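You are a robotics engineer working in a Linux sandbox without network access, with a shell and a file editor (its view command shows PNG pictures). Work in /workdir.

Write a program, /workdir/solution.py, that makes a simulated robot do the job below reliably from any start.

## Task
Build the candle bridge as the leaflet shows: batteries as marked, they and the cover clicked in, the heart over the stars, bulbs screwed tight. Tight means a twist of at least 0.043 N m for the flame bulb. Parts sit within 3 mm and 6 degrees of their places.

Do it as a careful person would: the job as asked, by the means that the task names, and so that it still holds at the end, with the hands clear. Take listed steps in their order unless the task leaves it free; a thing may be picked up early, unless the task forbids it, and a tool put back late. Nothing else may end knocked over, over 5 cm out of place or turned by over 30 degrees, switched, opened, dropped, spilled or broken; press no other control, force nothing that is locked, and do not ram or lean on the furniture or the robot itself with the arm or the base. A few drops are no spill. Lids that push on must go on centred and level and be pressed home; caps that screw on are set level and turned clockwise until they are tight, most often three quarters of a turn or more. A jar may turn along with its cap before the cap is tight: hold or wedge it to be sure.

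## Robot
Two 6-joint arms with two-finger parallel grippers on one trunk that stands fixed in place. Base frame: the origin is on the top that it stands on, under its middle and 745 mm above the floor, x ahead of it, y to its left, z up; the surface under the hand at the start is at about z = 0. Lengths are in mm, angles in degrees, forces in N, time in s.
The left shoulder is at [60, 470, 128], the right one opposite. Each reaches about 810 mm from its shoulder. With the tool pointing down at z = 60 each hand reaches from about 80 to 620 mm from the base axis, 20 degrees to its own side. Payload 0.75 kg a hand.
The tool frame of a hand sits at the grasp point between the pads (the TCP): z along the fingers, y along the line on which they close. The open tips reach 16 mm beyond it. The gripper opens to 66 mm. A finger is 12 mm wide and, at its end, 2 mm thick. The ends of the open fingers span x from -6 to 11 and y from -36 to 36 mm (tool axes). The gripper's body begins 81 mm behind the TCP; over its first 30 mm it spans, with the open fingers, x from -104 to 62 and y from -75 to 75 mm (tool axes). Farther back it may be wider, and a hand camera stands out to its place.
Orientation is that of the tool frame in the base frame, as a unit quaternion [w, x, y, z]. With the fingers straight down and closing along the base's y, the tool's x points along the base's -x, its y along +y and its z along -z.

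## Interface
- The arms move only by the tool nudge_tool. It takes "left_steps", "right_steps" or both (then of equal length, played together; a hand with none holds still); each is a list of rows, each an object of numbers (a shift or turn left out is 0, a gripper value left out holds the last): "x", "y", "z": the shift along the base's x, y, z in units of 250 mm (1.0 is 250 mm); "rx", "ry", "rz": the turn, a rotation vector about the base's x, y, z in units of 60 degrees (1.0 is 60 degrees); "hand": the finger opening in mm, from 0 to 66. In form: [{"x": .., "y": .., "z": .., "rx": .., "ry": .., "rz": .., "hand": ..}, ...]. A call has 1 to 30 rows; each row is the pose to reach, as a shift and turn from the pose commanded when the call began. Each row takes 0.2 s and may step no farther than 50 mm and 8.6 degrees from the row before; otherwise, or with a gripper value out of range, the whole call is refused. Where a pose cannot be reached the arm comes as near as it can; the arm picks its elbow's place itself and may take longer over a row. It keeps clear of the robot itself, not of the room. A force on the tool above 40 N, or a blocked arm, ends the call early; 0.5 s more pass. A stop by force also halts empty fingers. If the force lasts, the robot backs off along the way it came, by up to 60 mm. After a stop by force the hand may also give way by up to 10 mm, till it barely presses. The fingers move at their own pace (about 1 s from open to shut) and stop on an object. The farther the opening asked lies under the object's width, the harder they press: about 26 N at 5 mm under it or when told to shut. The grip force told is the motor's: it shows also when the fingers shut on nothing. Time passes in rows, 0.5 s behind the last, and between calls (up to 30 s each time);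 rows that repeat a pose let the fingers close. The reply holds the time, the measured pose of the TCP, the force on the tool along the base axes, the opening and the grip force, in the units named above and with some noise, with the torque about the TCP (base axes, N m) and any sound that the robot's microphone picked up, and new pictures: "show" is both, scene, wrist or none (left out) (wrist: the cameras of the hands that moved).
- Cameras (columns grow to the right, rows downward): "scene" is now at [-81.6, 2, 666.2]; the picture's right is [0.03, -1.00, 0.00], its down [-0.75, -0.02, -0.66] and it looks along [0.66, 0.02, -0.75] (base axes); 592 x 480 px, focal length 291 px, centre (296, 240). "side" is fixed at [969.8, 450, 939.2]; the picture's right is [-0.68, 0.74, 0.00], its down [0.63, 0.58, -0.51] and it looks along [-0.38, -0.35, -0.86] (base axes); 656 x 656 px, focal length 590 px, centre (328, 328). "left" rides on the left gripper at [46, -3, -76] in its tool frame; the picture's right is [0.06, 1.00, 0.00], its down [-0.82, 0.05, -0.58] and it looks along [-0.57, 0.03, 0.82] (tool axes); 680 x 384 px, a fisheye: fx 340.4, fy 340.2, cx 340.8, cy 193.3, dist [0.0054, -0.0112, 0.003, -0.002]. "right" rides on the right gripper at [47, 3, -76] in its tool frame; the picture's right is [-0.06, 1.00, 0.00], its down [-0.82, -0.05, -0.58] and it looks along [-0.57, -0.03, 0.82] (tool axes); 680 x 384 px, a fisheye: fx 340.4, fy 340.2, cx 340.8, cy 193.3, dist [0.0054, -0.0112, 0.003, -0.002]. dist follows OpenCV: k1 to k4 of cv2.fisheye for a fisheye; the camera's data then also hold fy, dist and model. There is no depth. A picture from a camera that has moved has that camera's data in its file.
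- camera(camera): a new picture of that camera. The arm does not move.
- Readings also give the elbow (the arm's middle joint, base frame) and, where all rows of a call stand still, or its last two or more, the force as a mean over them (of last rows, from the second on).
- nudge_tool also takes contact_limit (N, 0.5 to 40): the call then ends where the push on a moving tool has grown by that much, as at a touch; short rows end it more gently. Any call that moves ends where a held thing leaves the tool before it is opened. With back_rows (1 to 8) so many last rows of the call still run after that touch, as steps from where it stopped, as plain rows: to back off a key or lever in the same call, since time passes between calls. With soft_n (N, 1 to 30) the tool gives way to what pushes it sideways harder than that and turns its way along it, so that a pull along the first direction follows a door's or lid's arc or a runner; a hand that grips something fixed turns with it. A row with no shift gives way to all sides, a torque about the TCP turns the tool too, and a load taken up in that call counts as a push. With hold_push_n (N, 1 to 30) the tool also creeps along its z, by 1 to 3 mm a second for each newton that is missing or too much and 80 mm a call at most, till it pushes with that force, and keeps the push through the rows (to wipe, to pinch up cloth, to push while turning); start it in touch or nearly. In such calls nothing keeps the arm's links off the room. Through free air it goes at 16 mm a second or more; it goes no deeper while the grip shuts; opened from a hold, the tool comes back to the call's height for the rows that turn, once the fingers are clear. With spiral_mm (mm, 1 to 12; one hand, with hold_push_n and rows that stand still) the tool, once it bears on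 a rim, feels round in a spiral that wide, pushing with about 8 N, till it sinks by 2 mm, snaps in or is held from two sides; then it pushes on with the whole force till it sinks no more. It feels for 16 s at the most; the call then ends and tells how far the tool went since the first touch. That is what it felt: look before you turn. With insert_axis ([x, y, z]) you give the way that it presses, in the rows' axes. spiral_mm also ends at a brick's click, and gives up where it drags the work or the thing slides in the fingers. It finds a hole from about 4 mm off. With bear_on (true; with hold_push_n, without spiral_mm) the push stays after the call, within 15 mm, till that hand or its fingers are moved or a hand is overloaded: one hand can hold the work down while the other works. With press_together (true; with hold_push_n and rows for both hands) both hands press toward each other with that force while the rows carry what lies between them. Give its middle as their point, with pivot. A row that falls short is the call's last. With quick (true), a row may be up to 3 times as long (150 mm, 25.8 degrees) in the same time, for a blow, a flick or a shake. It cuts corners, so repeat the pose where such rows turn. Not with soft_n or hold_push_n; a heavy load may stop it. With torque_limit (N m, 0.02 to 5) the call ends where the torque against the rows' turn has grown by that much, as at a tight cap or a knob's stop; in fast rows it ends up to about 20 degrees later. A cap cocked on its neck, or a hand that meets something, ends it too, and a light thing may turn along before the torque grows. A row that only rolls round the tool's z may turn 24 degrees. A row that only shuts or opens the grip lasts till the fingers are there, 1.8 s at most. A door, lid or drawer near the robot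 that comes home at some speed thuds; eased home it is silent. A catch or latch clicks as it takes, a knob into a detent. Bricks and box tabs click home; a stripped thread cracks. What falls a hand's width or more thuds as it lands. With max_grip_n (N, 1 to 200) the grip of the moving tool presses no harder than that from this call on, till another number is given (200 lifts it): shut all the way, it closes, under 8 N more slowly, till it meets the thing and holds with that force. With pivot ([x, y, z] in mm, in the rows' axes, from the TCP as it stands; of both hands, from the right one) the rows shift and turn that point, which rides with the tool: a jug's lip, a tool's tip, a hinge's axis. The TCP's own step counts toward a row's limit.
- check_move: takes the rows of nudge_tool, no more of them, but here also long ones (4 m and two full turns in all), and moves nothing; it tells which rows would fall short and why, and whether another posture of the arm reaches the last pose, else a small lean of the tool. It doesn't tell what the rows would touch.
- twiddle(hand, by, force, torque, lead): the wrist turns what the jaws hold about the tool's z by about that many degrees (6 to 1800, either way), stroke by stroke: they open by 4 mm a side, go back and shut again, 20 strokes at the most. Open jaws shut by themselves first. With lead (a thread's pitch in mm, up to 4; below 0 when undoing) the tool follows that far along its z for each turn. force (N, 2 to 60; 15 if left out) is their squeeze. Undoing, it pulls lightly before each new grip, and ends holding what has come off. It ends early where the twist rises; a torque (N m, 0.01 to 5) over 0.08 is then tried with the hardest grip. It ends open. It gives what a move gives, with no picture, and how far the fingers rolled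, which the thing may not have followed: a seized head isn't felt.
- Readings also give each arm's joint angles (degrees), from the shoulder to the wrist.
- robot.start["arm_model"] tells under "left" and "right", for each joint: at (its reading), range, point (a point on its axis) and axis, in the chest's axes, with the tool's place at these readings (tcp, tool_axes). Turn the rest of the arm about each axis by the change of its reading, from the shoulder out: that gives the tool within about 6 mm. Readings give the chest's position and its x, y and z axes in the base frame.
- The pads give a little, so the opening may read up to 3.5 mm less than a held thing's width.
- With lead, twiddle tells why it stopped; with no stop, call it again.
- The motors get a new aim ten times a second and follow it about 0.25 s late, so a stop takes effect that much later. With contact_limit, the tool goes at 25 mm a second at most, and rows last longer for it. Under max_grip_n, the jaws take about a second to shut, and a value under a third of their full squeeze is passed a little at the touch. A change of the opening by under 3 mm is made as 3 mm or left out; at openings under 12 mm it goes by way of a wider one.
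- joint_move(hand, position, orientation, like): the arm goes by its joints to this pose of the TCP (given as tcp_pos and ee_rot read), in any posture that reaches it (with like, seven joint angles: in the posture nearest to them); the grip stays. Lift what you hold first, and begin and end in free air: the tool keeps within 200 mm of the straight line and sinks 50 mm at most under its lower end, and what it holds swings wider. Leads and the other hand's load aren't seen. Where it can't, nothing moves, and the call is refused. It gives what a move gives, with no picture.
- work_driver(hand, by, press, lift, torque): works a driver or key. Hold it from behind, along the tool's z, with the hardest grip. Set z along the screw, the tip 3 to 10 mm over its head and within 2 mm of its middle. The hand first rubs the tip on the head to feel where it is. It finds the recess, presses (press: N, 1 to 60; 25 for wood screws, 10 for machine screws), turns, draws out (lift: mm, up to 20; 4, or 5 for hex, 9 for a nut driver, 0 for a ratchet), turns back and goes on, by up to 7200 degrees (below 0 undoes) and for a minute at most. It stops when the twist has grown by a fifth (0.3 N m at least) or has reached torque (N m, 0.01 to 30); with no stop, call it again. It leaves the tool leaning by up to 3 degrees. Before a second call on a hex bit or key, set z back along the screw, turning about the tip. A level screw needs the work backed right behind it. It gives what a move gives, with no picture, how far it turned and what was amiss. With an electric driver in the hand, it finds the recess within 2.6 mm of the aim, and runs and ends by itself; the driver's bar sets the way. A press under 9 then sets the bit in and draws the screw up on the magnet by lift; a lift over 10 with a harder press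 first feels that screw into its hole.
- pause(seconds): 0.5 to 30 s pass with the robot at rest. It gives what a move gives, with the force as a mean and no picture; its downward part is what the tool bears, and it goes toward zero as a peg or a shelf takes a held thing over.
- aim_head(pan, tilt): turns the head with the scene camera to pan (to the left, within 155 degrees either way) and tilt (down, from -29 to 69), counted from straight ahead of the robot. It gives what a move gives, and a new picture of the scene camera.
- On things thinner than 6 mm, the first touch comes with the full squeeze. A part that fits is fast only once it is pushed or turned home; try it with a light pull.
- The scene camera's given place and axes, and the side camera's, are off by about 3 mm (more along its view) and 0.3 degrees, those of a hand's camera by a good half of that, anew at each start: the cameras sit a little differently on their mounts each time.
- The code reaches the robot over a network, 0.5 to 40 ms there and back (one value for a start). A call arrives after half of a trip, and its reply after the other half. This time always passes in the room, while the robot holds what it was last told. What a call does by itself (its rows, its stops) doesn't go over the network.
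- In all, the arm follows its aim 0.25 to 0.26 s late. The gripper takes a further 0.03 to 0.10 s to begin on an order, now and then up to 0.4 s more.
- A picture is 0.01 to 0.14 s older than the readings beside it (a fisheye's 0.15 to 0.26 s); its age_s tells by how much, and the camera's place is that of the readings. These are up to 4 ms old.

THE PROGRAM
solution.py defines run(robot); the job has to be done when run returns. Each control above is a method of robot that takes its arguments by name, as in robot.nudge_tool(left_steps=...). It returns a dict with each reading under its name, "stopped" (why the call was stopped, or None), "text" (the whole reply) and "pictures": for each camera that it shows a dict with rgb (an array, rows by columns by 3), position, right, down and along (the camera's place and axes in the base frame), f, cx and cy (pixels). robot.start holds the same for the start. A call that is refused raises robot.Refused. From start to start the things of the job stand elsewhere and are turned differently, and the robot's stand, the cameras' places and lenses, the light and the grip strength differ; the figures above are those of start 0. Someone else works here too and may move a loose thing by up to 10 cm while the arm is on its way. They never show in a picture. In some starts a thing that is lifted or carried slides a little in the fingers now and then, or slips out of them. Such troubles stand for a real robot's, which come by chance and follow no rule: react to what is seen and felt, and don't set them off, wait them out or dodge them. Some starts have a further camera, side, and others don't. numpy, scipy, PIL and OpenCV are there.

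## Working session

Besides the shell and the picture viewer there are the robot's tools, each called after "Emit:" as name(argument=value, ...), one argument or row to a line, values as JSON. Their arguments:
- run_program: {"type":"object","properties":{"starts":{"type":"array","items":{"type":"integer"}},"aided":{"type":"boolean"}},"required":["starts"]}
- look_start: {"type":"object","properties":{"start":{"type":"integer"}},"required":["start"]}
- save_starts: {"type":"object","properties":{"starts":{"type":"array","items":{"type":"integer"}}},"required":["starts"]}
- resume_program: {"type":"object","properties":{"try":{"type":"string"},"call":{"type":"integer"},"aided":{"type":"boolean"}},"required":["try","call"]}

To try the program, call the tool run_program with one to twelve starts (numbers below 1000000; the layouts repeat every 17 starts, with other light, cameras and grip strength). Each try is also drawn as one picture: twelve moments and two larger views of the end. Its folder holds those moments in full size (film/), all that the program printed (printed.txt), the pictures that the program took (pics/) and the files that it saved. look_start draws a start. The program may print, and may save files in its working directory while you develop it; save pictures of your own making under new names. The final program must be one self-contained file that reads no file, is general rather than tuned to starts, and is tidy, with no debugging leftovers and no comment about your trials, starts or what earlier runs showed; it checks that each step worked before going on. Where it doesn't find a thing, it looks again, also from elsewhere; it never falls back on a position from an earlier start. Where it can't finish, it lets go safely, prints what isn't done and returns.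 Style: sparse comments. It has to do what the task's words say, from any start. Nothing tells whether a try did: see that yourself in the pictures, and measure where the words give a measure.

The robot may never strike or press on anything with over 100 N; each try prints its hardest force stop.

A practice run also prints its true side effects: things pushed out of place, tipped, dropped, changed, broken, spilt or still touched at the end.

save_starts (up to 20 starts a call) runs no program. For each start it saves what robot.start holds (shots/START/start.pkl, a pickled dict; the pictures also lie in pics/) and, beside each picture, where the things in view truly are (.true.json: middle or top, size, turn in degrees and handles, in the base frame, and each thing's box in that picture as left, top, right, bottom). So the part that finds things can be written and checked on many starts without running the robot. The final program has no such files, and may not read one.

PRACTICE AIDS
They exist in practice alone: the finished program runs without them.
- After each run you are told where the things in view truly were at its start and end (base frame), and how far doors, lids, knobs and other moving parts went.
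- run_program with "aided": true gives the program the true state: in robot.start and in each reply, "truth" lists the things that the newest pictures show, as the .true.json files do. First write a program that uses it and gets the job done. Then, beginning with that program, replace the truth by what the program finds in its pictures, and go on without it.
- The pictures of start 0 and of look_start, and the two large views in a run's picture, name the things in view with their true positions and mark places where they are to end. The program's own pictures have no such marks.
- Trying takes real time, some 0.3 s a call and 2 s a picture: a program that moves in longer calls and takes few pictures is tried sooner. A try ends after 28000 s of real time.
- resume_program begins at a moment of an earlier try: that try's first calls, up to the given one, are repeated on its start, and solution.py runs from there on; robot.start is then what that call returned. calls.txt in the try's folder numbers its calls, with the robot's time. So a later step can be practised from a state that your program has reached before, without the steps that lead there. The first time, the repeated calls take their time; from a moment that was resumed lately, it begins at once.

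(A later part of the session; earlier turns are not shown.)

Emit:
run_program(
  starts=[63,64,65,66,67,68,69,70,71,72,73,74],
)

```text
start 63: the program ran to its end; ended at 1215 s after 660 calls; force stops 1, the hardest at 40 N; side effects: none; picture: runs/038_start63/film.png
truly, at the start (base frame, mm): candle plinth middle [462.0, 80.0, 21.0], turned 83.0 degrees; stepped arch middle [488.0, -335.0, 101.0], turned 178.0 degrees; drip ring middle [596.0, 325.0, 10.0], turned 89.0 degrees; candle sleeve middle [598.0, 400.0, 37.0], turned 89.0 degrees; drip ring middle [532.0, 326.0, 10.0], turned 89.0 degrees; candle sleeve middle [534.0, 401.0, 37.0], turned 89.0 degrees; drip ring middle [468.0, 327.0, 10.0], turned 89.0 degrees; candle sleeve middle [470.0, 402.0, 37.0], turned 89.0 degrees; drip ring middle [404.0, 329.0, 10.0], turned 89.0 degrees; candle sleeve middle [406.0, 404.0, 37.0], turned 89.0 degrees; drip ring middle [340.0, 330.0, 10.0], turned 89.0 degrees; candle sleeve middle [342.0, 405.0, 37.0], turned 89.0 degrees; blue battery middle [609.0, -179.0, 17.0], turned 88.0 degrees; blue battery middle [539.0, -177.0, 17.0], turned 88.0 degrees; blue battery middle [469.0, -175.0, 17.0], turned 88.0 degrees; battery cover middle [490.0, -259.0, 15.0], turned 178.0 degrees
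truly, at the end (base frame, mm): candle plinth middle [327.0, 72.0, 21.0], turned 91.0 degrees; stepped arch middle [327.0, 73.0, 121.0], turned 91.0 degrees; drip ring middle [596.0, 325.0, 10.0], turned 89.0 degrees; candle sleeve middle [327.0, 73.0, 180.0], turned 20.0 degrees; drip ring middle [532.0, 326.0, 10.0], turned 89.0 degrees; candle sleeve middle [327.0, 13.0, 145.0], turned 10.0 degrees; drip ring middle [468.0, 327.0, 10.0], turned 89.0 degrees; candle sleeve middle [469.0, 402.0, 37.0], turned 89.0 degrees; drip ring middle [404.0, 328.0, 10.0], turned 89.0 degrees; candle sleeve middle [405.0, 403.0, 37.0], turned 89.0 degrees; drip ring middle [340.0, 329.0, 10.0], turned 89.0 degrees; candle sleeve middle [341.0, 404.0, 37.0], turned 89.0 degrees; blue battery middle [326.0, 133.0, 21.0], turned 90.0 degrees; blue battery middle [327.0, 72.0, 21.0], turned 91.0 degrees; blue battery middle [328.0, 11.0, 21.0], turned 91.0 degrees; battery cover middle [327.0, 72.0, 48.0], turned 91.0 degrees
2 ok; []

start 64: the program ran to its end; ended at 1519 s after 813 calls; force stops 0; side effects: none; picture: runs/038_start64/film.png
truly, at the start (base frame, mm): candle plinth middle [470.0, 70.0, 21.0], turned 90.0 degrees; stepped arch middle [493.0, -326.0, 101.0], turned -180.0 degrees; drip ring middle [614.0, 314.0, 10.0], turned 91.0 degrees; candle sleeve middle [612.0, 389.0, 37.0], turned 91.0 degrees; drip ring middle [550.0, 313.0, 10.0], turned 91.0 degrees; candle sleeve middle [548.0, 388.0, 37.0], turned 91.0 degrees; drip ring middle [486.0, 311.0, 10.0], turned 91.0 degrees; candle sleeve middle [484.0, 386.0, 37.0], turned 91.0 degrees; drip ring middle [422.0, 309.0, 10.0], turned 91.0 degrees; candle sleeve middle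 [420.0, 384.0, 37.0], turned 91.0 degrees; drip ring middle [358.0, 308.0, 10.0], turned 91.0 degrees; candle sleeve middle [356.0, 383.0, 37.0], turned 91.0 degrees; blue battery middle [608.0, -165.0, 17.0], turned 90.0 degrees; blue battery middle [538.0, -166.0, 17.0], turned 90.0 degrees; blue battery middle [468.0, -166.0, 17.0], turned 90.0 degrees; battery cover middle [492.0, -249.0, 15.0], turned -180.0 degrees
truly, at the end (base frame, mm): candle plinth middle [310.0, 65.0, 21.0], turned 90.0 degrees; stepped arch middle [310.0, 65.0, 121.0], turned 90.0 degrees; drip ring middle [614.0, 314.0, 10.0], turned 91.0 degrees; candle sleeve middle [310.0, 66.0, 180.0], turned 24.0 degrees; drip ring middle [550.0, 313.0, 10.0], turned 91.0 degrees; candle sleeve middle [310.0, 5.0, 145.0], turned 16.0 degrees; drip ring middle [486.0, 311.0, 10.0], turned 91.0 degrees; candle sleeve middle [484.0, 386.0, 37.0], turned 91.0 degrees; drip ring middle [422.0, 309.0, 10.0], turned 91.0 degrees; candle sleeve middle [420.0, 384.0, 37.0], turned 91.0 degrees; drip ring middle [358.0, 308.0, 10.0], turned 91.0 degrees; candle sleeve middle [356.0, 383.0, 37.0], turned 91.0 degrees; blue battery middle [310.0, 126.0, 22.0], turned 90.0 degrees; blue battery middle [310.0, 65.0, 21.0], turned 90.0 degrees; blue battery middle [310.0, 4.0, 21.0], turned 90.0 degrees; battery cover middle [310.0, 65.0, 48.0], turned 90.0 degrees
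4 ok; []

start 65: the program ran to its end; ended at 1120 s after 597 calls; force stops 1, the hardest at 40 N; side effects: none; picture: runs/038_start65/film.png
truly, at the start (base frame, mm): candle plinth middle [436.0, 61.0, 21.0], turned 106.0 degrees; stepped arch middle [482.0, -353.0, 101.0], turned 177.0 degrees; drip ring middle [593.0, 313.0, 10.0], turned 88.0 degrees; candle sleeve middle [595.0, 388.0, 37.0], turned 88.0 degrees; drip ring middle [529.0, 316.0, 10.0], turned 88.0 degrees; candle sleeve middle [531.0, 391.0, 37.0], turned 88.0 degrees; drip ring middle [465.0, 318.0, 10.0], turned 88.0 degrees; candle sleeve middle [467.0, 393.0, 37.0], turned 88.0 degrees; drip ring middle [401.0, 320.0, 10.0], turned 88.0 degrees; candle sleeve middle [403.0, 395.0, 37.0], turned 88.0 degrees; drip ring middle [337.0, 322.0, 10.0], turned 88.0 degrees; candle sleeve middle [339.0, 397.0, 37.0], turned 88.0 degrees; blue battery middle [607.0, -200.0, 17.0], turned 87.0 degrees; blue battery middle [537.0, -196.0, 17.0], turned 87.0 degrees; blue battery middle [468.0, -192.0, 17.0], turned 87.0 degrees; battery cover middle [487.0, -276.0, 15.0], turned 177.0 degrees
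truly, at the end (base frame, mm): candle plinth middle [330.0, 39.0, 21.0], turned 91.0 degrees; stepped arch middle [330.0, 40.0, 121.0], turned 91.0 degrees; drip ring middle [592.0, 313.0, 10.0], turned 88.0 degrees; candle sleeve middle [331.0, 39.0, 180.0], turned -98.0 degrees; drip ring middle [528.0, 316.0, 10.0], turned 88.0 degrees; candle sleeve middle [331.0, -21.0, 145.0], turned 36.0 degrees; drip ring middle [464.0, 318.0, 10.0], turned 88.0 degrees; candle sleeve middle [467.0, 393.0, 37.0], turned 88.0 degrees; drip ring middle [400.0, 320.0, 10.0], turned 88.0 degrees; candle sleeve middle [403.0, 395.0, 37.0], turned 88.0 degrees; drip ring middle [336.0, 322.0, 10.0], turned 88.0 degrees; candle sleeve middle [339.0, 397.0, 37.0], turned 88.0 degrees; blue battery middle [330.0, 100.0, 21.0], turned 91.0 degrees; blue battery middle [330.0, 39.0, 21.0], turned 91.0 degrees; blue battery middle [506.0, -182.0, 17.0], turned 77.0 degrees; battery cover middle [490.0, -276.0, 15.0], turned 176.0 degrees
1 ok; ['battery 1(2, 0.3) LOST', 'tightening bulb 2 LOST']

start 66: the program ran to its end; ended at 1252 s after 673 calls; force stops 0; side effects: none; picture: runs/038_start66/film.png
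truly, at the start (base frame, mm): candle plinth middle [484.0, 75.0, 21.0], turned 85.0 degrees; stepped arch middle [475.0, -346.0, 101.0], turned 180.0 degrees; drip ring middle [598.0, 320.0, 10.0], turned 90.0 degrees; candle sleeve middle [598.0, 395.0, 37.0], turned 90.0 degrees; drip ring middle [534.0, 320.0, 10.0], turned 90.0 degrees; candle sleeve middle [534.0, 395.0, 37.0], turned 90.0 degrees; drip ring middle [470.0, 320.0, 10.0], turned 90.0 degrees; candle sleeve middle [470.0, 395.0, 37.0], turned 90.0 degrees; drip ring middle [406.0, 320.0, 10.0], turned 90.0 degrees; candle sleeve middle [406.0, 395.0, 37.0], turned 90.0 degrees; drip ring middle [342.0, 320.0, 10.0], turned 90.0 degrees; candle sleeve middle [342.0, 395.0, 37.0], turned 90.0 degrees; blue battery middle [592.0, -187.0, 17.0], turned 90.0 degrees; blue battery middle [522.0, -186.0, 17.0], turned 90.0 degrees; blue battery middle [452.0, -186.0, 17.0], turned 90.0 degrees; battery cover middle [475.0, -269.0, 15.0], turned 180.0 degrees
truly, at the end (base frame, mm): candle plinth middle [331.0, 57.0, 21.0], turned 90.0 degrees; stepped arch middle [331.0, 58.0, 121.0], turned 90.0 degrees; drip ring middle [598.0, 320.0, 10.0], turned 90.0 degrees; candle sleeve middle [331.0, 57.0, 180.0], turned 14.0 degrees; drip ring middle [534.0, 320.0, 10.0], turned 90.0 degrees; candle sleeve middle [332.0, -3.0, 145.0], turned 20.0 degrees; drip ring middle [470.0, 320.0, 10.0], turned 90.0 degrees; candle sleeve middle [470.0, 395.0, 37.0], turned 90.0 degrees; drip ring middle [406.0, 320.0, 10.0], turned 90.0 degrees; candle sleeve middle [406.0, 395.0, 37.0], turned 90.0 degrees; drip ring middle [342.0, 320.0, 10.0], turned 90.0 degrees; candle sleeve middle [342.0, 395.0, 37.0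], turned 90.0 degrees; blue battery middle [332.0, 118.0, 22.0], turned 89.0 degrees; blue battery middle [331.0, 57.0, 21.0], turned 90.0 degrees; blue battery middle [331.0, -4.0, 21.0], turned 90.0 degrees; battery cover middle [331.0, 57.0, 48.0], turned 90.0 degrees
3 ok; []

start 67: the program ran to its end; ended at 1212 s after 640 calls; force stops 0; side effects: none; picture: runs/038_start67/film.png
truly, at the start (base frame, mm): candle plinth middle [445.0, 60.0, 21.0], turned 103.0 degrees; stepped arch middle [473.0, -342.0, 101.0], turned -179.0 degrees; drip ring middle [596.0, 313.0, 10.0], turned 91.0 degrees; candle sleeve middle [595.0, 388.0, 37.0], turned 91.0 degrees; drip ring middle [532.0, 312.0, 10.0], turned 91.0 degrees; candle sleeve middle [531.0, 387.0, 37.0], turned 91.0 degrees; drip ring middle [468.0, 312.0, 10.0], turned 91.0 degrees; candle sleeve middle [467.0, 387.0, 37.0], turned 91.0 degrees; drip ring middle [404.0, 311.0, 10.0], turned 91.0 degrees; candle sleeve middle [403.0, 386.0, 37.0], turned 91.0 degrees; drip ring middle [340.0, 310.0, 10.0], turned 91.0 degrees; candle sleeve middle [339.0, 385.0, 37.0], turned 91.0 degrees; blue battery middle [587.0, -181.0, 17.0], turned 91.0 degrees; blue battery middle [517.0, -182.0, 17.0], turned 91.0 degrees; blue battery middle [447.0, -183.0, 17.0], turned 91.0 degrees; battery cover middle [472.0, -265.0, 15.0], turned -179.0 degrees
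truly, at the end (base frame, mm): candle plinth middle [308.0, 51.0, 21.0], turned 91.0 degrees; stepped arch middle [308.0, 52.0, 121.0], turned 91.0 degrees; drip ring middle [596.0, 313.0, 10.0], turned 91.0 degrees; candle sleeve middle [308.0, 52.0, 180.0], turned 0.0 degrees; drip ring middle [532.0, 312.0, 10.0], turned 91.0 degrees; candle sleeve middle [309.0, -7.0, 145.0], turned 21.0 degrees; drip ring middle [468.0, 312.0, 10.0], turned 91.0 degrees; candle sleeve middle [467.0, 387.0, 37.0], turned 91.0 degrees; drip ring middle [404.0, 311.0, 10.0], turned 91.0 degrees; candle sleeve middle [403.0, 386.0, 37.0], turned 91.0 degrees; drip ring middle [340.0, 310.0, 10.0], turned 91.0 degrees; candle sleeve middle [339.0, 385.0, 37.0], turned 91.0 degrees; blue battery middle [363.0, 57.0, 13.0], turned 87.0 degrees; blue battery middle [308.0, 51.0, 22.0], turned 91.0 degrees; blue battery middle [310.0, -10.0, 21.0], turned 92.0 degrees; battery cover middle [473.0, -265.0, 15.0], turned -180.0 degrees
2 ok; ['battery 3(2, 0.7) LOST']

start 68: the program ran to its end; ended at 1423 s after 739 calls; force stops 0; side effects: none; picture: runs/038_start68/film.png
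truly, at the start (base frame, mm): candle plinth middle [472.0, 70.0, 21.0], turned 94.0 degrees; stepped arch middle [475.0, -346.0, 101.0], turned -179.0 degrees; drip ring middle [590.0, 308.0, 10.0], turned 90.0 degrees; candle sleeve middle [590.0, 383.0, 37.0], turned 90.0 degrees; drip ring middle [526.0, 308.0, 10.0], turned 90.0 degrees; candle sleeve middle [526.0, 383.0, 37.0], turned 90.0 degrees; drip ring middle [462.0, 309.0, 10.0], turned 90.0 degrees; candle sleeve middle [462.0, 384.0, 37.0], turned 90.0 degrees; drip ring middle [398.0, 309.0, 10.0], turned 90.0 degrees; candle sleeve middle [398.0, 384.0, 37.0], turned 90.0 degrees; drip ring middle [334.0, 309.0, 10.0], turned 90.0 degrees; candle sleeve middle [334.0, 384.0, 37.0], turned 90.0 degrees; blue battery middle [589.0, -185.0, 17.0], turned 91.0 degrees; blue battery middle [519.0, -185.0, 17.0], turned 91.0 degrees; blue battery middle [449.0, -186.0, 17.0], turned 91.0 degrees; battery cover middle [474.0, -269.0, 15.0], turned -179.0 degrees
truly, at the end (base frame, mm): candle plinth middle [322.0, 54.0, 21.0], turned 86.0 degrees; stepped arch middle [322.0, 54.0, 121.0], turned 86.0 degrees; drip ring middle [590.0, 308.0, 10.0], turned 90.0 degrees; candle sleeve middle [322.0, 55.0, 180.0], turned 9.0 degrees; drip ring middle [526.0, 308.0, 10.0], turned 90.0 degrees; candle sleeve middle [319.0, -6.0, 145.0], turned 10.0 degrees; drip ring middle [462.0, 309.0, 10.0], turned 90.0 degrees; candle sleeve middle [462.0, 384.0, 37.0], turned 90.0 degrees; drip ring middle [398.0, 309.0, 10.0], turned 90.0 degrees; candle sleeve middle [398.0, 384.0, 37.0], turned 90.0 degrees; drip ring middle [334.0, 309.0, 10.0], turned 90.0 degrees; candle sleeve middle [334.0, 384.0, 37.0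], turned 90.0 degrees; blue battery middle [326.0, 115.0, 21.0], turned 86.0 degrees; blue battery middle [322.0, 54.0, 21.0], turned 87.0 degrees; blue battery middle [318.0, -7.0, 21.0], turned 87.0 degrees; battery cover middle [322.0, 54.0, 48.0], turned 86.0 degrees
3 ok; []

start 69: the program ran to its end; ended at 1265 s after 694 calls; force stops 2, the hardest at 40 N; side effects: none; picture: runs/038_start69/film.png
truly, at the start (base frame, mm): candle plinth middle [429.0, 76.0, 21.0], turned 103.0 degrees; stepped arch middle [487.0, -345.0, 101.0], turned -178.0 degrees; drip ring middle [598.0, 320.0, 10.0], turned 90.0 degrees; candle sleeve middle [598.0, 395.0, 37.0], turned 90.0 degrees; drip ring middle [534.0, 320.0, 10.0], turned 90.0 degrees; candle sleeve middle [534.0, 395.0, 37.0], turned 90.0 degrees; drip ring middle [470.0, 320.0, 10.0], turned 90.0 degrees; candle sleeve middle [470.0, 395.0, 37.0], turned 90.0 degrees; drip ring middle [406.0, 320.0, 10.0], turned 90.0 degrees; candle sleeve middle [406.0, 395.0, 37.0], turned 90.0 degrees; drip ring middle [342.0, 320.0, 10.0], turned 90.0 degrees; candle sleeve middle [342.0, 395.0, 37.0], turned 90.0 degrees; blue battery middle [597.0, -180.0, 17.0], turned 92.0 degrees; blue battery middle [527.0, -183.0, 17.0], turned 92.0 degrees; blue battery middle [457.0, -186.0, 17.0], turned 92.0 degrees; battery cover middle [484.0, -268.0, 15.0], turned -178.0 degrees
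truly, at the end (base frame, mm): candle plinth middle [330.0, 50.0, 21.0], turned 90.0 degrees; stepped arch middle [331.0, 50.0, 121.0], turned 90.0 degrees; drip ring middle [597.0, 320.0, 10.0], turned 90.0 degrees; candle sleeve middle [331.0, 51.0, 180.0], turned 14.0 degrees; drip ring middle [533.0, 320.0, 10.0], turned 90.0 degrees; candle sleeve middle [330.0, -9.0, 145.0], turned 6.0 degrees; drip ring middle [469.0, 320.0, 10.0], turned 90.0 degrees; candle sleeve middle [469.0, 395.0, 37.0], turned 90.0 degrees; drip ring middle [405.0, 320.0, 10.0], turned 90.0 degrees; candle sleeve middle [405.0, 395.0, 37.0], turned 90.0 degrees; drip ring middle [341.0, 320.0, 10.0], turned 90.0 degrees; candle sleeve middle [341.0, 395.0, 37.0], turned 90.0 degrees; blue battery middle [327.0, 97.0, 33.0], turned 86.0 degrees; blue battery middle [330.0, 50.0, 21.0], turned 90.0 degrees; blue battery middle [331.0, -11.0, 21.0], turned 90.0 degrees; battery cover middle [484.0, -268.0, 15.0], turned -178.0 degrees
1 ok; ['battery 3(2, 0.36) LOST']

start 70: the program ran to its end; ended at 1297 s after 713 calls; force stops 0; side effects: none; picture: runs/038_start70/film.png
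truly, at the start (base frame, mm): candle plinth middle [479.0, 62.0, 21.0], turned 93.0 degrees; stepped arch middle [478.0, -337.0, 101.0], turned -180.0 degrees; drip ring middle [598.0, 320.0, 10.0], turned 90.0 degrees; candle sleeve middle [598.0, 395.0, 37.0], turned 90.0 degrees; drip ring middle [534.0, 320.0, 10.0], turned 90.0 degrees; candle sleeve middle [534.0, 395.0, 37.0], turned 90.0 degrees; drip ring middle [470.0, 320.0, 10.0], turned 90.0 degrees; candle sleeve middle [470.0, 395.0, 37.0], turned 90.0 degrees; drip ring middle [406.0, 320.0, 10.0], turned 90.0 degrees; candle sleeve middle [406.0, 395.0, 37.0], turned 90.0 degrees; drip ring middle [342.0, 320.0, 10.0], turned 90.0 degrees; candle sleeve middle [342.0, 395.0, 37.0], turned 90.0 degrees; blue battery middle [594.0, -177.0, 17.0], turned 90.0 degrees; blue battery middle [524.0, -177.0, 17.0], turned 90.0 degrees; blue battery middle [454.0, -177.0, 17.0], turned 90.0 degrees; battery cover middle [478.0, -260.0, 15.0], turned -180.0 degrees
truly, at the end (base frame, mm): candle plinth middle [326.0, 51.0, 21.0], turned 89.0 degrees; stepped arch middle [325.0, 51.0, 121.0], turned 89.0 degrees; drip ring middle [597.0, 320.0, 10.0], turned 90.0 degrees; candle sleeve middle [325.0, 52.0, 180.0], turned 22.0 degrees; drip ring middle [533.0, 320.0, 10.0], turned 90.0 degrees; candle sleeve middle [324.0, -8.0, 145.0], turned 12.0 degrees; drip ring middle [469.0, 320.0, 10.0], turned 90.0 degrees; candle sleeve middle [469.0, 395.0, 37.0], turned 90.0 degrees; drip ring middle [405.0, 320.0, 10.0], turned 90.0 degrees; candle sleeve middle [405.0, 395.0, 37.0], turned 90.0 degrees; drip ring middle [341.0, 320.0, 10.0], turned 90.0 degrees; candle sleeve middle [341.0, 395.0, 37.0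], turned 90.0 degrees; blue battery middle [327.0, 112.0, 21.0], turned 89.0 degrees; blue battery middle [326.0, 51.0, 21.0], turned 88.0 degrees; blue battery middle [324.0, -10.0, 21.0], turned 88.0 degrees; battery cover middle [450.0, -34.0, 11.0], turned 134.0 degrees
2 ok; ['cover(3, 0.5) LOST']

start 71: the program ran to its end; ended at 1438 s after 758 calls; force stops 0; side effects: none; picture: runs/038_start71/film.png
truly, at the start (base frame, mm): candle plinth middle [484.0, 70.0, 21.0], turned 92.0 degrees; stepped arch middle [477.0, -339.0, 101.0], turned -178.0 degrees; drip ring middle [613.0, 328.0, 10.0], turned 91.0 degrees; candle sleeve middle [611.0, 403.0, 37.0], turned 91.0 degrees; drip ring middle [549.0, 327.0, 10.0], turned 91.0 degrees; candle sleeve middle [547.0, 402.0, 37.0], turned 91.0 degrees; drip ring middle [485.0, 326.0, 10.0], turned 91.0 degrees; candle sleeve middle [483.0, 400.0, 37.0], turned 91.0 degrees; drip ring middle [421.0, 324.0, 10.0], turned 91.0 degrees; candle sleeve middle [419.0, 399.0, 37.0], turned 91.0 degrees; drip ring middle [357.0, 323.0, 10.0], turned 91.0 degrees; candle sleeve middle [355.0, 398.0, 37.0], turned 91.0 degrees; blue battery middle [587.0, -174.0, 17.0], turned 92.0 degrees; blue battery middle [517.0, -177.0, 17.0], turned 92.0 degrees; blue battery middle [447.0, -180.0, 17.0], turned 92.0 degrees; battery cover middle [474.0, -262.0, 15.0], turned -178.0 degrees
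truly, at the end (base frame, mm): candle plinth middle [315.0, 61.0, 21.0], turned 87.0 degrees; stepped arch middle [316.0, 61.0, 121.0], turned 87.0 degrees; drip ring middle [612.0, 328.0, 10.0], turned 91.0 degrees; candle sleeve middle [315.0, 60.0, 180.0], turned 21.0 degrees; drip ring middle [548.0, 327.0, 10.0], turned 91.0 degrees; candle sleeve middle [312.0, 1.0, 145.0], turned 32.0 degrees; drip ring middle [484.0, 326.0, 10.0], turned 91.0 degrees; candle sleeve middle [483.0, 401.0, 37.0], turned 91.0 degrees; drip ring middle [420.0, 324.0, 10.0], turned 91.0 degrees; candle sleeve middle [419.0, 399.0, 37.0], turned 91.0 degrees; drip ring middle [357.0, 323.0, 10.0], turned 91.0 degrees; candle sleeve middle [355.0, 398.0, 37.0], turned 91.0 degrees; blue battery middle [368.0, 62.0, 13.0], turned 84.0 degrees; blue battery middle [315.0, 61.0, 21.0], turned 87.0 degrees; blue battery middle [312.0, 0.0, 21.0], turned 88.0 degrees; battery cover middle [475.0, -262.0, 15.0], turned -178.0 degrees
1 ok; ['battery 3(2, 0.7) LOST']

start 72: the program ran to its end; ended at 1504 s after 800 calls; force stops 0; side effects: none; picture: runs/038_start72/film.png
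truly, at the start (base frame, mm): candle plinth middle [507.0, 51.0, 21.0], turned 110.0 degrees; stepped arch middle [483.0, -353.0, 101.0], turned -177.0 degrees; drip ring middle [601.0, 304.0, 10.0], turned 89.0 degrees; candle sleeve middle [602.0, 379.0, 37.0], turned 89.0 degrees; drip ring middle [537.0, 305.0, 10.0], turned 89.0 degrees; candle sleeve middle [538.0, 380.0, 37.0], turned 89.0 degrees; drip ring middle [473.0, 307.0, 10.0], turned 89.0 degrees; candle sleeve middle [474.0, 382.0, 37.0], turned 89.0 degrees; drip ring middle [409.0, 308.0, 10.0], turned 89.0 degrees; candle sleeve middle [410.0, 383.0, 37.0], turned 89.0 degrees; drip ring middle [345.0, 309.0, 10.0], turned 89.0 degrees; candle sleeve middle [346.0, 384.0, 37.0], turned 89.0 degrees; blue battery middle [591.0, -187.0, 17.0], turned 93.0 degrees; blue battery middle [521.0, -191.0, 17.0], turned 93.0 degrees; blue battery middle [451.0, -194.0, 17.0], turned 93.0 degrees; battery cover middle [479.0, -276.0, 15.0], turned -177.0 degrees
truly, at the end (base frame, mm): candle plinth middle [326.0, 50.0, 21.0], turned 84.0 degrees; stepped arch middle [325.0, 51.0, 121.0], turned 84.0 degrees; drip ring middle [601.0, 304.0, 10.0], turned 89.0 degrees; candle sleeve middle [326.0, 51.0, 180.0], turned -9.0 degrees; drip ring middle [537.0, 305.0, 10.0], turned 89.0 degrees; candle sleeve middle [319.0, -8.0, 145.0], turned 20.0 degrees; drip ring middle [473.0, 307.0, 10.0], turned 89.0 degrees; candle sleeve middle [474.0, 382.0, 37.0], turned 89.0 degrees; drip ring middle [409.0, 308.0, 10.0], turned 89.0 degrees; candle sleeve middle [410.0, 383.0, 37.0], turned 89.0 degrees; drip ring middle [345.0, 309.0, 10.0], turned 89.0 degrees; candle sleeve middle [346.0, 384.0,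 37.0], turned 89.0 degrees; blue battery middle [332.0, 111.0, 21.0], turned 84.0 degrees; blue battery middle [326.0, 50.0, 21.0], turned 84.0 degrees; blue battery middle [319.0, -10.0, 21.0], turned 85.0 degrees; battery cover middle [326.0, 50.0, 48.0], turned 84.0 degrees
4 ok; []

start 73: the program ran to its end; ended at 1276 s after 690 calls; force stops 0; side effects: none; picture: runs/038_start73/film.png
truly, at the start (base frame, mm): candle plinth middle [449.0, 59.0, 21.0], turned 79.0 degrees; stepped arch middle [491.0, -349.0, 101.0], turned -177.0 degrees; drip ring middle [611.0, 314.0, 10.0], turned 89.0 degrees; candle sleeve middle [613.0, 389.0, 37.0], turned 89.0 degrees; drip ring middle [547.0, 316.0, 10.0], turned 89.0 degrees; candle sleeve middle [549.0, 391.0, 37.0], turned 89.0 degrees; drip ring middle [483.0, 317.0, 10.0], turned 89.0 degrees; candle sleeve middle [485.0, 392.0, 37.0], turned 89.0 degrees; drip ring middle [419.0, 319.0, 10.0], turned 89.0 degrees; candle sleeve middle [421.0, 394.0, 37.0], turned 89.0 degrees; drip ring middle [355.0, 321.0, 10.0], turned 89.0 degrees; candle sleeve middle [357.0, 396.0, 37.0], turned 89.0 degrees; blue battery middle [597.0, -182.0, 17.0], turned 93.0 degrees; blue battery middle [527.0, -186.0, 17.0], turned 93.0 degrees; blue battery middle [457.0, -190.0, 17.0], turned 93.0 degrees; battery cover middle [486.0, -272.0, 15.0], turned -177.0 degrees
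truly, at the end (base frame, mm): candle plinth middle [318.0, 45.0, 21.0], turned 87.0 degrees; stepped arch middle [318.0, 46.0, 121.0], turned 87.0 degrees; drip ring middle [611.0, 314.0, 10.0], turned 89.0 degrees; candle sleeve middle [318.0, 46.0, 180.0], turned 8.0 degrees; drip ring middle [547.0, 315.0, 10.0], turned 89.0 degrees; candle sleeve middle [315.0, -14.0, 145.0], turned 7.0 degrees; drip ring middle [483.0, 317.0, 10.0], turned 89.0 degrees; candle sleeve middle [485.0, 392.0, 37.0], turned 89.0 degrees; drip ring middle [419.0, 319.0, 10.0], turned 89.0 degrees; candle sleeve middle [421.0, 394.0, 37.0], turned 89.0 degrees; drip ring middle [355.0, 320.0, 10.0], turned 89.0 degrees; candle sleeve middle [357.0, 395.0, 37.0], turned 89.0 degrees; blue battery middle [321.0, 106.0, 21.0], turned 86.0 degrees; blue battery middle [318.0, 45.0, 21.0], turned 87.0 degrees; blue battery middle [315.0, -16.0, 22.0], turned 86.0 degrees; battery cover middle [457.0, -102.0, 19.0], turned 171.0 degrees
2 ok; ['cover(3, 0.3) LOST']

start 74: the program ran to its end; ended at 1237 s after 649 calls; force stops 0; side effects: none; picture: runs/038_start74/film.png
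truly, at the start (base frame, mm): candle plinth middle [491.0, 79.0, 21.0], turned 98.0 degrees; stepped arch middle [484.0, -327.0, 101.0], turned 179.0 degrees; drip ring middle [603.0, 321.0, 10.0], turned 89.0 degrees; candle sleeve middle [603.0, 396.0, 37.0], turned 89.0 degrees; drip ring middle [539.0, 322.0, 10.0], turned 89.0 degrees; candle sleeve middle [539.0, 397.0, 37.0], turned 89.0 degrees; drip ring middle [475.0, 323.0, 10.0], turned 89.0 degrees; candle sleeve middle [475.0, 398.0, 37.0], turned 89.0 degrees; drip ring middle [411.0, 324.0, 10.0], turned 89.0 degrees; candle sleeve middle [411.0, 399.0, 37.0], turned 89.0 degrees; drip ring middle [347.0, 324.0, 10.0], turned 89.0 degrees; candle sleeve middle [347.0, 399.0, 37.0], turned 89.0 degrees; blue battery middle [603.0, -169.0, 17.0], turned 89.0 degrees; blue battery middle [533.0, -168.0, 17.0], turned 89.0 degrees; blue battery middle [463.0, -167.0, 17.0], turned 89.0 degrees; battery cover middle [486.0, -250.0, 15.0], turned 179.0 degrees
truly, at the end (base frame, mm): candle plinth middle [320.0, 59.0, 21.0], turned 94.0 degrees; stepped arch middle [321.0, 59.0, 121.0], turned 94.0 degrees; drip ring middle [603.0, 322.0, 10.0], turned 89.0 degrees; candle sleeve middle [320.0, 59.0, 180.0], turned 17.0 degrees; drip ring middle [539.0, 322.0, 10.0], turned 89.0 degrees; candle sleeve middle [325.0, -1.0, 145.0], turned 12.0 degrees; drip ring middle [475.0, 323.0, 10.0], turned 89.0 degrees; candle sleeve middle [475.0, 398.0, 37.0], turned 89.0 degrees; drip ring middle [411.0, 324.0, 10.0], turned 89.0 degrees; candle sleeve middle [411.0, 399.0, 37.0], turned 89.0 degrees; drip ring middle [347.0, 324.0, 10.0], turned 89.0 degrees; candle sleeve middle [347.0, 399.0, 37.0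], turned 89.0 degrees; blue battery middle [317.0, 120.0, 21.0], turned 93.0 degrees; blue battery middle [320.0, 59.0, 21.0], turned 93.0 degrees; blue battery middle [324.0, -2.0, 21.0], turned 94.0 degrees; battery cover middle [320.0, 59.0, 48.0], turned 93.0 degrees
4 ok; []
```

```bash
cd /workdir; for s in 63 64 65 66 67 68 69 70 71 72 73 74; do echo "== $s"; grep "DEVDROP\|DEVPULL\|GAVE\|STOPPED\|FOUND\|TROUBLE" runs/038_start$s/notes.txt | grep -v "TROUBLE choose<\|the thing slipped\|TROUBLE choose" | sed 's/TROUBLE [^ ]* /T /; s/ x \[.*//; s/; the commanded.*//' | cut -c1-75 | tr '\n' ';' | cut -c1-1100; echo; done
```

```text
== 63
82 DEVDROP battery 2 (2, 0.43) [407.3   5.3  72.6];91 FOUND battery [461.4 -74.1  10.5];139 DEVDROP battery 3 (2, 0.3) [538.7 -54.6  74.6];148 FOUND battery [ 579.5 -138.2   25.5];208 STOPPED stopped in row 4 (right hand): the force on the tool passed its;263 T the cover sits badly in the fingers;491 DEVPULL 0 302;583 DEVPULL 2 149;595 T the bulb came out of its socket;

== 64
47 DEVDROP battery 1 (2, 0.43) [362.7 -27.4  73.9];56 FOUND battery [ 419.2 -100.6   21.5];99 DEVDROP battery 2 (2, 0.5) [382.1  15.9  73.9];108 FOUND battery [434.2 -55.7  11.3];153 DEVDROP battery 3 (2, 0.5) [411.6  60.9  66.8];164 FOUND battery [449.7   4.4  12.6];246 T the battery did not click in;254 FOUND battery [313.4 129.3  28.5];287 FOUND plinth [314.2  63.8   0. ];374 DEVDROP cover (2, 0.5) [ 458.3 -162.7  103.5];384 FOUND cover [ 490.9 -216.3    4.9];591 DEVPULL 2 155;603 T the bulb came out of its socket;730 DEVPULL 2 131;742 T the bulb came out of its socket;

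== 65
55 DEVDROP battery 1 (2, 0.3) [ 426.  -113.9   84.8];68 FOUND battery [ 513.4 -184.5   17.2];70 T the battery lies where no hand gets at it;74 T the battery lies where no hand gets at it;78 FOUND plinth [340.7  46.6   0. ];80 T the battery lies where no hand gets at it;84 T the battery lies where no hand gets at it;88 T the battery lies where no hand gets at it;GAVE UP battery 1;155 DEVDROP battery 3 (2, 0.5) [432.3  36.6  62.6];166 FOUND battery [473.1 -28.4  12.6];391 DEVPULL 1 254;403 T the bulb came out of its socket;416 FOUND plinth [339.5  44.    0. ];GAVE UP tightening bulb 2;431 STOPPED stopped in row 20 (right hand): the force on the tool passed it;496 DEVPULL 1 337;508 T the bulb came out of its socket;523 FOUND plinth [334.3  39.3   0. ];

== 66
92 DEVDROP battery 2 (2, 0.43) [409.5 -18.5  70.7];101 FOUND battery [469.1 -96.5   8.6];155 DEVDROP battery 3 (2, 0.36) [506.5 -45.5  76.6];164 FOUND battery [ 557.4 -116.8   20.4];225 DEVDROP cover (3, 0.3) [417.5 -66.1  91. ];235 FOUND cover [ 440.5 -114.8   19.8];446 DEVPULL 1 212;458 T the bulb came out of its socket;586 DEVPULL 2 280;598 T the bulb came out of its socket;

== 67
67 DEVDROP battery 1 (2, 0.3) [ 401.1 -101.1   82.5];80 FOUND battery [ 487.2 -163.6   17.3];158 DEVDROP battery 2 (2, 0.36) [408.8 -27.4  69.7];167 FOUND battery [ 465.7 -105.5   16.9];220 DEVDROP battery 3 (2, 0.7) [326.1  96.3  74.9];235 FOUND battery [343.7  50.2  39.7];237 T the battery is not where it was;241 T the battery lies the other way round;245 FOUND plinth [306.3  55.7   0. ];247 T the battery lies the other way round;251 T the battery lies the other way round;255 T the battery lies where no hand gets at it;GAVE UP battery 3;449 DEVPULL 0 144;545 DEVPULL 1 338;557 T the bulb came out of its socket;

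== 68
68 DEVDROP battery 1 (2, 0.7) [318.3 -10.4  82.1];83 FOUND battery [357.1 -58.1  14. ];85 T the battery lies where no hand gets at it;89 T the battery lies where no hand gets at it;93 FOUND plinth [316.1  50.9   0. ];161 DEVDROP battery 2 (2, 0.43) [401.3 -19.5  72.1];170 FOUND battery [445.2 -84.9  10.9];225 DEVDROP battery 3 (2, 0.55) [398.8  53.4  74.7];236 FOUND battery [449.4 -17.1  12.6];496 DEVPULL 2 268;508 T the bulb came out of its socket;521 FOUND plinth [315.4  49.2   0. ];642 DEVPULL 2 242;654 T the bulb came out of its socket;

== 69
51 DEVDROP battery 1 (2, 0.3) [ 416.7 -108.8   86.7];60 FOUND battery [ 453.8 -179.2   17.9];138 DEVDROP battery 3 (2, 0.36) [479.4  -8.1  62.5];147 FOUND battery [525.9 -80.6  12.1];218 STOPPED stopped in row 8 (right hand): the held thing left the tool;219 T the right arm was stopped on its way;244 STOPPED stopped in row 5 (right hand): the force on the tool passed its;268 STOPPED stopped in row 4 (right hand): the force on the tool passed its;295 T the battery did not click in;301 FOUND plinth [331.8  45.6   0. ];305 FOUND battery [329.2  95.4  31.4];309 T the battery lies where no hand gets at it;313 T the battery lies where no hand gets at it;317 T the battery lies the other way round;GAVE UP battery 3;504 DEVPULL 2 330;516 T the bulb came out of its socket;529 FOUND plinth [331.8  46.    0. ];654 DEVPULL 0 42;

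== 70
58 DEVDROP battery 1 (2, 0.5) [354.6 -29.8  83.6];68 FOUND battery [418.6 -99.6  14. ];144 STOPPED stopped in row 6 (right hand): the held thing left the tool;145 T the battery slipped out;154 FOUND battery [ 589.7 -177.    19.9];176 DEVDROP battery 3 (2, 0.55) [ 591.1 -174.7   49.2];186 FOUND battery [ 590.8 -177.3   19.7];219 FOUND plinth [328.2  57.9   0. ];289 DEVDROP cover (3, 0.5) [380.9  -7.2  72.9];299 FOUND cover [446.  -30.1   4.1];309 FOUND plinth [327.6  56.    0. ];GAVE UP cover;522 DEVPULL 0 354;619 DEVPULL 1 332;631 T the bulb came out of its socket;

== 71
51 DEVDROP battery 1 (2, 0.55) [330.4 -17.6  78.3];60 FOUND battery [387.  -87.1   8.8];171 DEVDROP battery 3 (2, 0.7) [336.6  97.9  70.3];182 FOUND battery [362.7  61.2  14.5];184 T the battery lies where no hand gets at it;188 T the battery lies where no hand gets at it;192 FOUND plinth [318.2  63.1   0. ];194 T the battery lies where no hand gets at it;198 T the battery lies where no hand gets at it;202 T the battery lies where no hand gets at it;GAVE UP battery 3;393 DEVPULL 1 260;405 T the bulb came out of its socket;447 FOUND bulb [ 430.3 -272.9   21.2];447 T the bulb fell off;480 FOUND plinth [318.1  62.7   0. ];574 T the plinth is not where it was;714 DEVPULL 0 307;

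== 72
54 DEVDROP battery 1 (2, 0.3) [ 409.7 -110.9   83.6];63 FOUND battery [ 444.6 -181.3   17.8];104 DEVDROP battery 2 (2, 0.55) [356.3  23.1  77.7];113 FOUND battery [394.3 -34.9   8.4];204 DEVDROP battery 3 (2, 0.5) [418.5  39.   74.6];215 FOUND battery [446.7 -21.2  12.9];276 DEVDROP cover (3, 0.8) [327.5  48.7  61.5];297 FOUND cover [400.9  24.4   3.5];544 DEVPULL 2 119;556 T the bulb came out of its socket;704 DEVPULL 1 312;716 T the bulb came out of its socket;

== 73
47 DEVDROP battery 1 (2, 0.5) [348.4 -33.3  77.9];57 FOUND battery [398.7 -94.2   8.9];132 DEVDROP battery 3 (2, 0.55) [393.5  57.7  71.9];143 FOUND battery [419.7   7.8  12.9];196 DEVDROP cover (3, 0.3) [426.4 -73.   83. ];207 FOUND cover [454.4 -97.1  13.7];218 FOUND plinth [320.6  50.3   0. ];GAVE UP cover;417 DEVPULL 2 146;429 T the bulb came out of its socket;587 DEVPULL 2 299;599 T the bulb came out of its socket;

== 74
53 DEVDROP battery 1 (2, 0.5) [358.5 -20.3  83.2];63 FOUND battery [426.4 -94.4  19.2];108 DEVDROP battery 2 (2, 0.36) [426.6 -19.2  69.3];117 FOUND battery [511.1 -53.   10.3];119 T the battery is not where it was;128 FOUND battery [514.9  41.2  12.2];191 DEVDROP battery 3 (2, 0.3) [528.4 -55.5  76.3];200 FOUND battery [ 573.  -130.5   25.7];298 DEVDROP cover (3, 0.3) [419.  -62.7  78.5];308 FOUND cover [ 451.3 -134.8   26.5];516 DEVPULL 0 4;604 DEVPULL 0 356;
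```

```bash
cd /workdir && ls && wc -l src/* && ls runs | tail -20
```

```text
__pycache__
dev
old
pics
runs
shots
solution.py
src
start0
tmp
   127 src/10_geom.py
   283 src/20_shapes.py
   210 src/30_view.py
    63 src/35_find.py
   312 src/40_arm.py
   160 src/45_bench.py
   282 src/50_job.py
   656 src/60_steps.py
  2093 total
034_start58
034_start59
034_start60
034_start61
034_start62
035_start56
036_start56
037_start56
038_start63
038_start64
038_start65
038_start66
038_start67
038_start68
038_start69
038_start70
038_start71
038_start72
038_start73
038_start74
```

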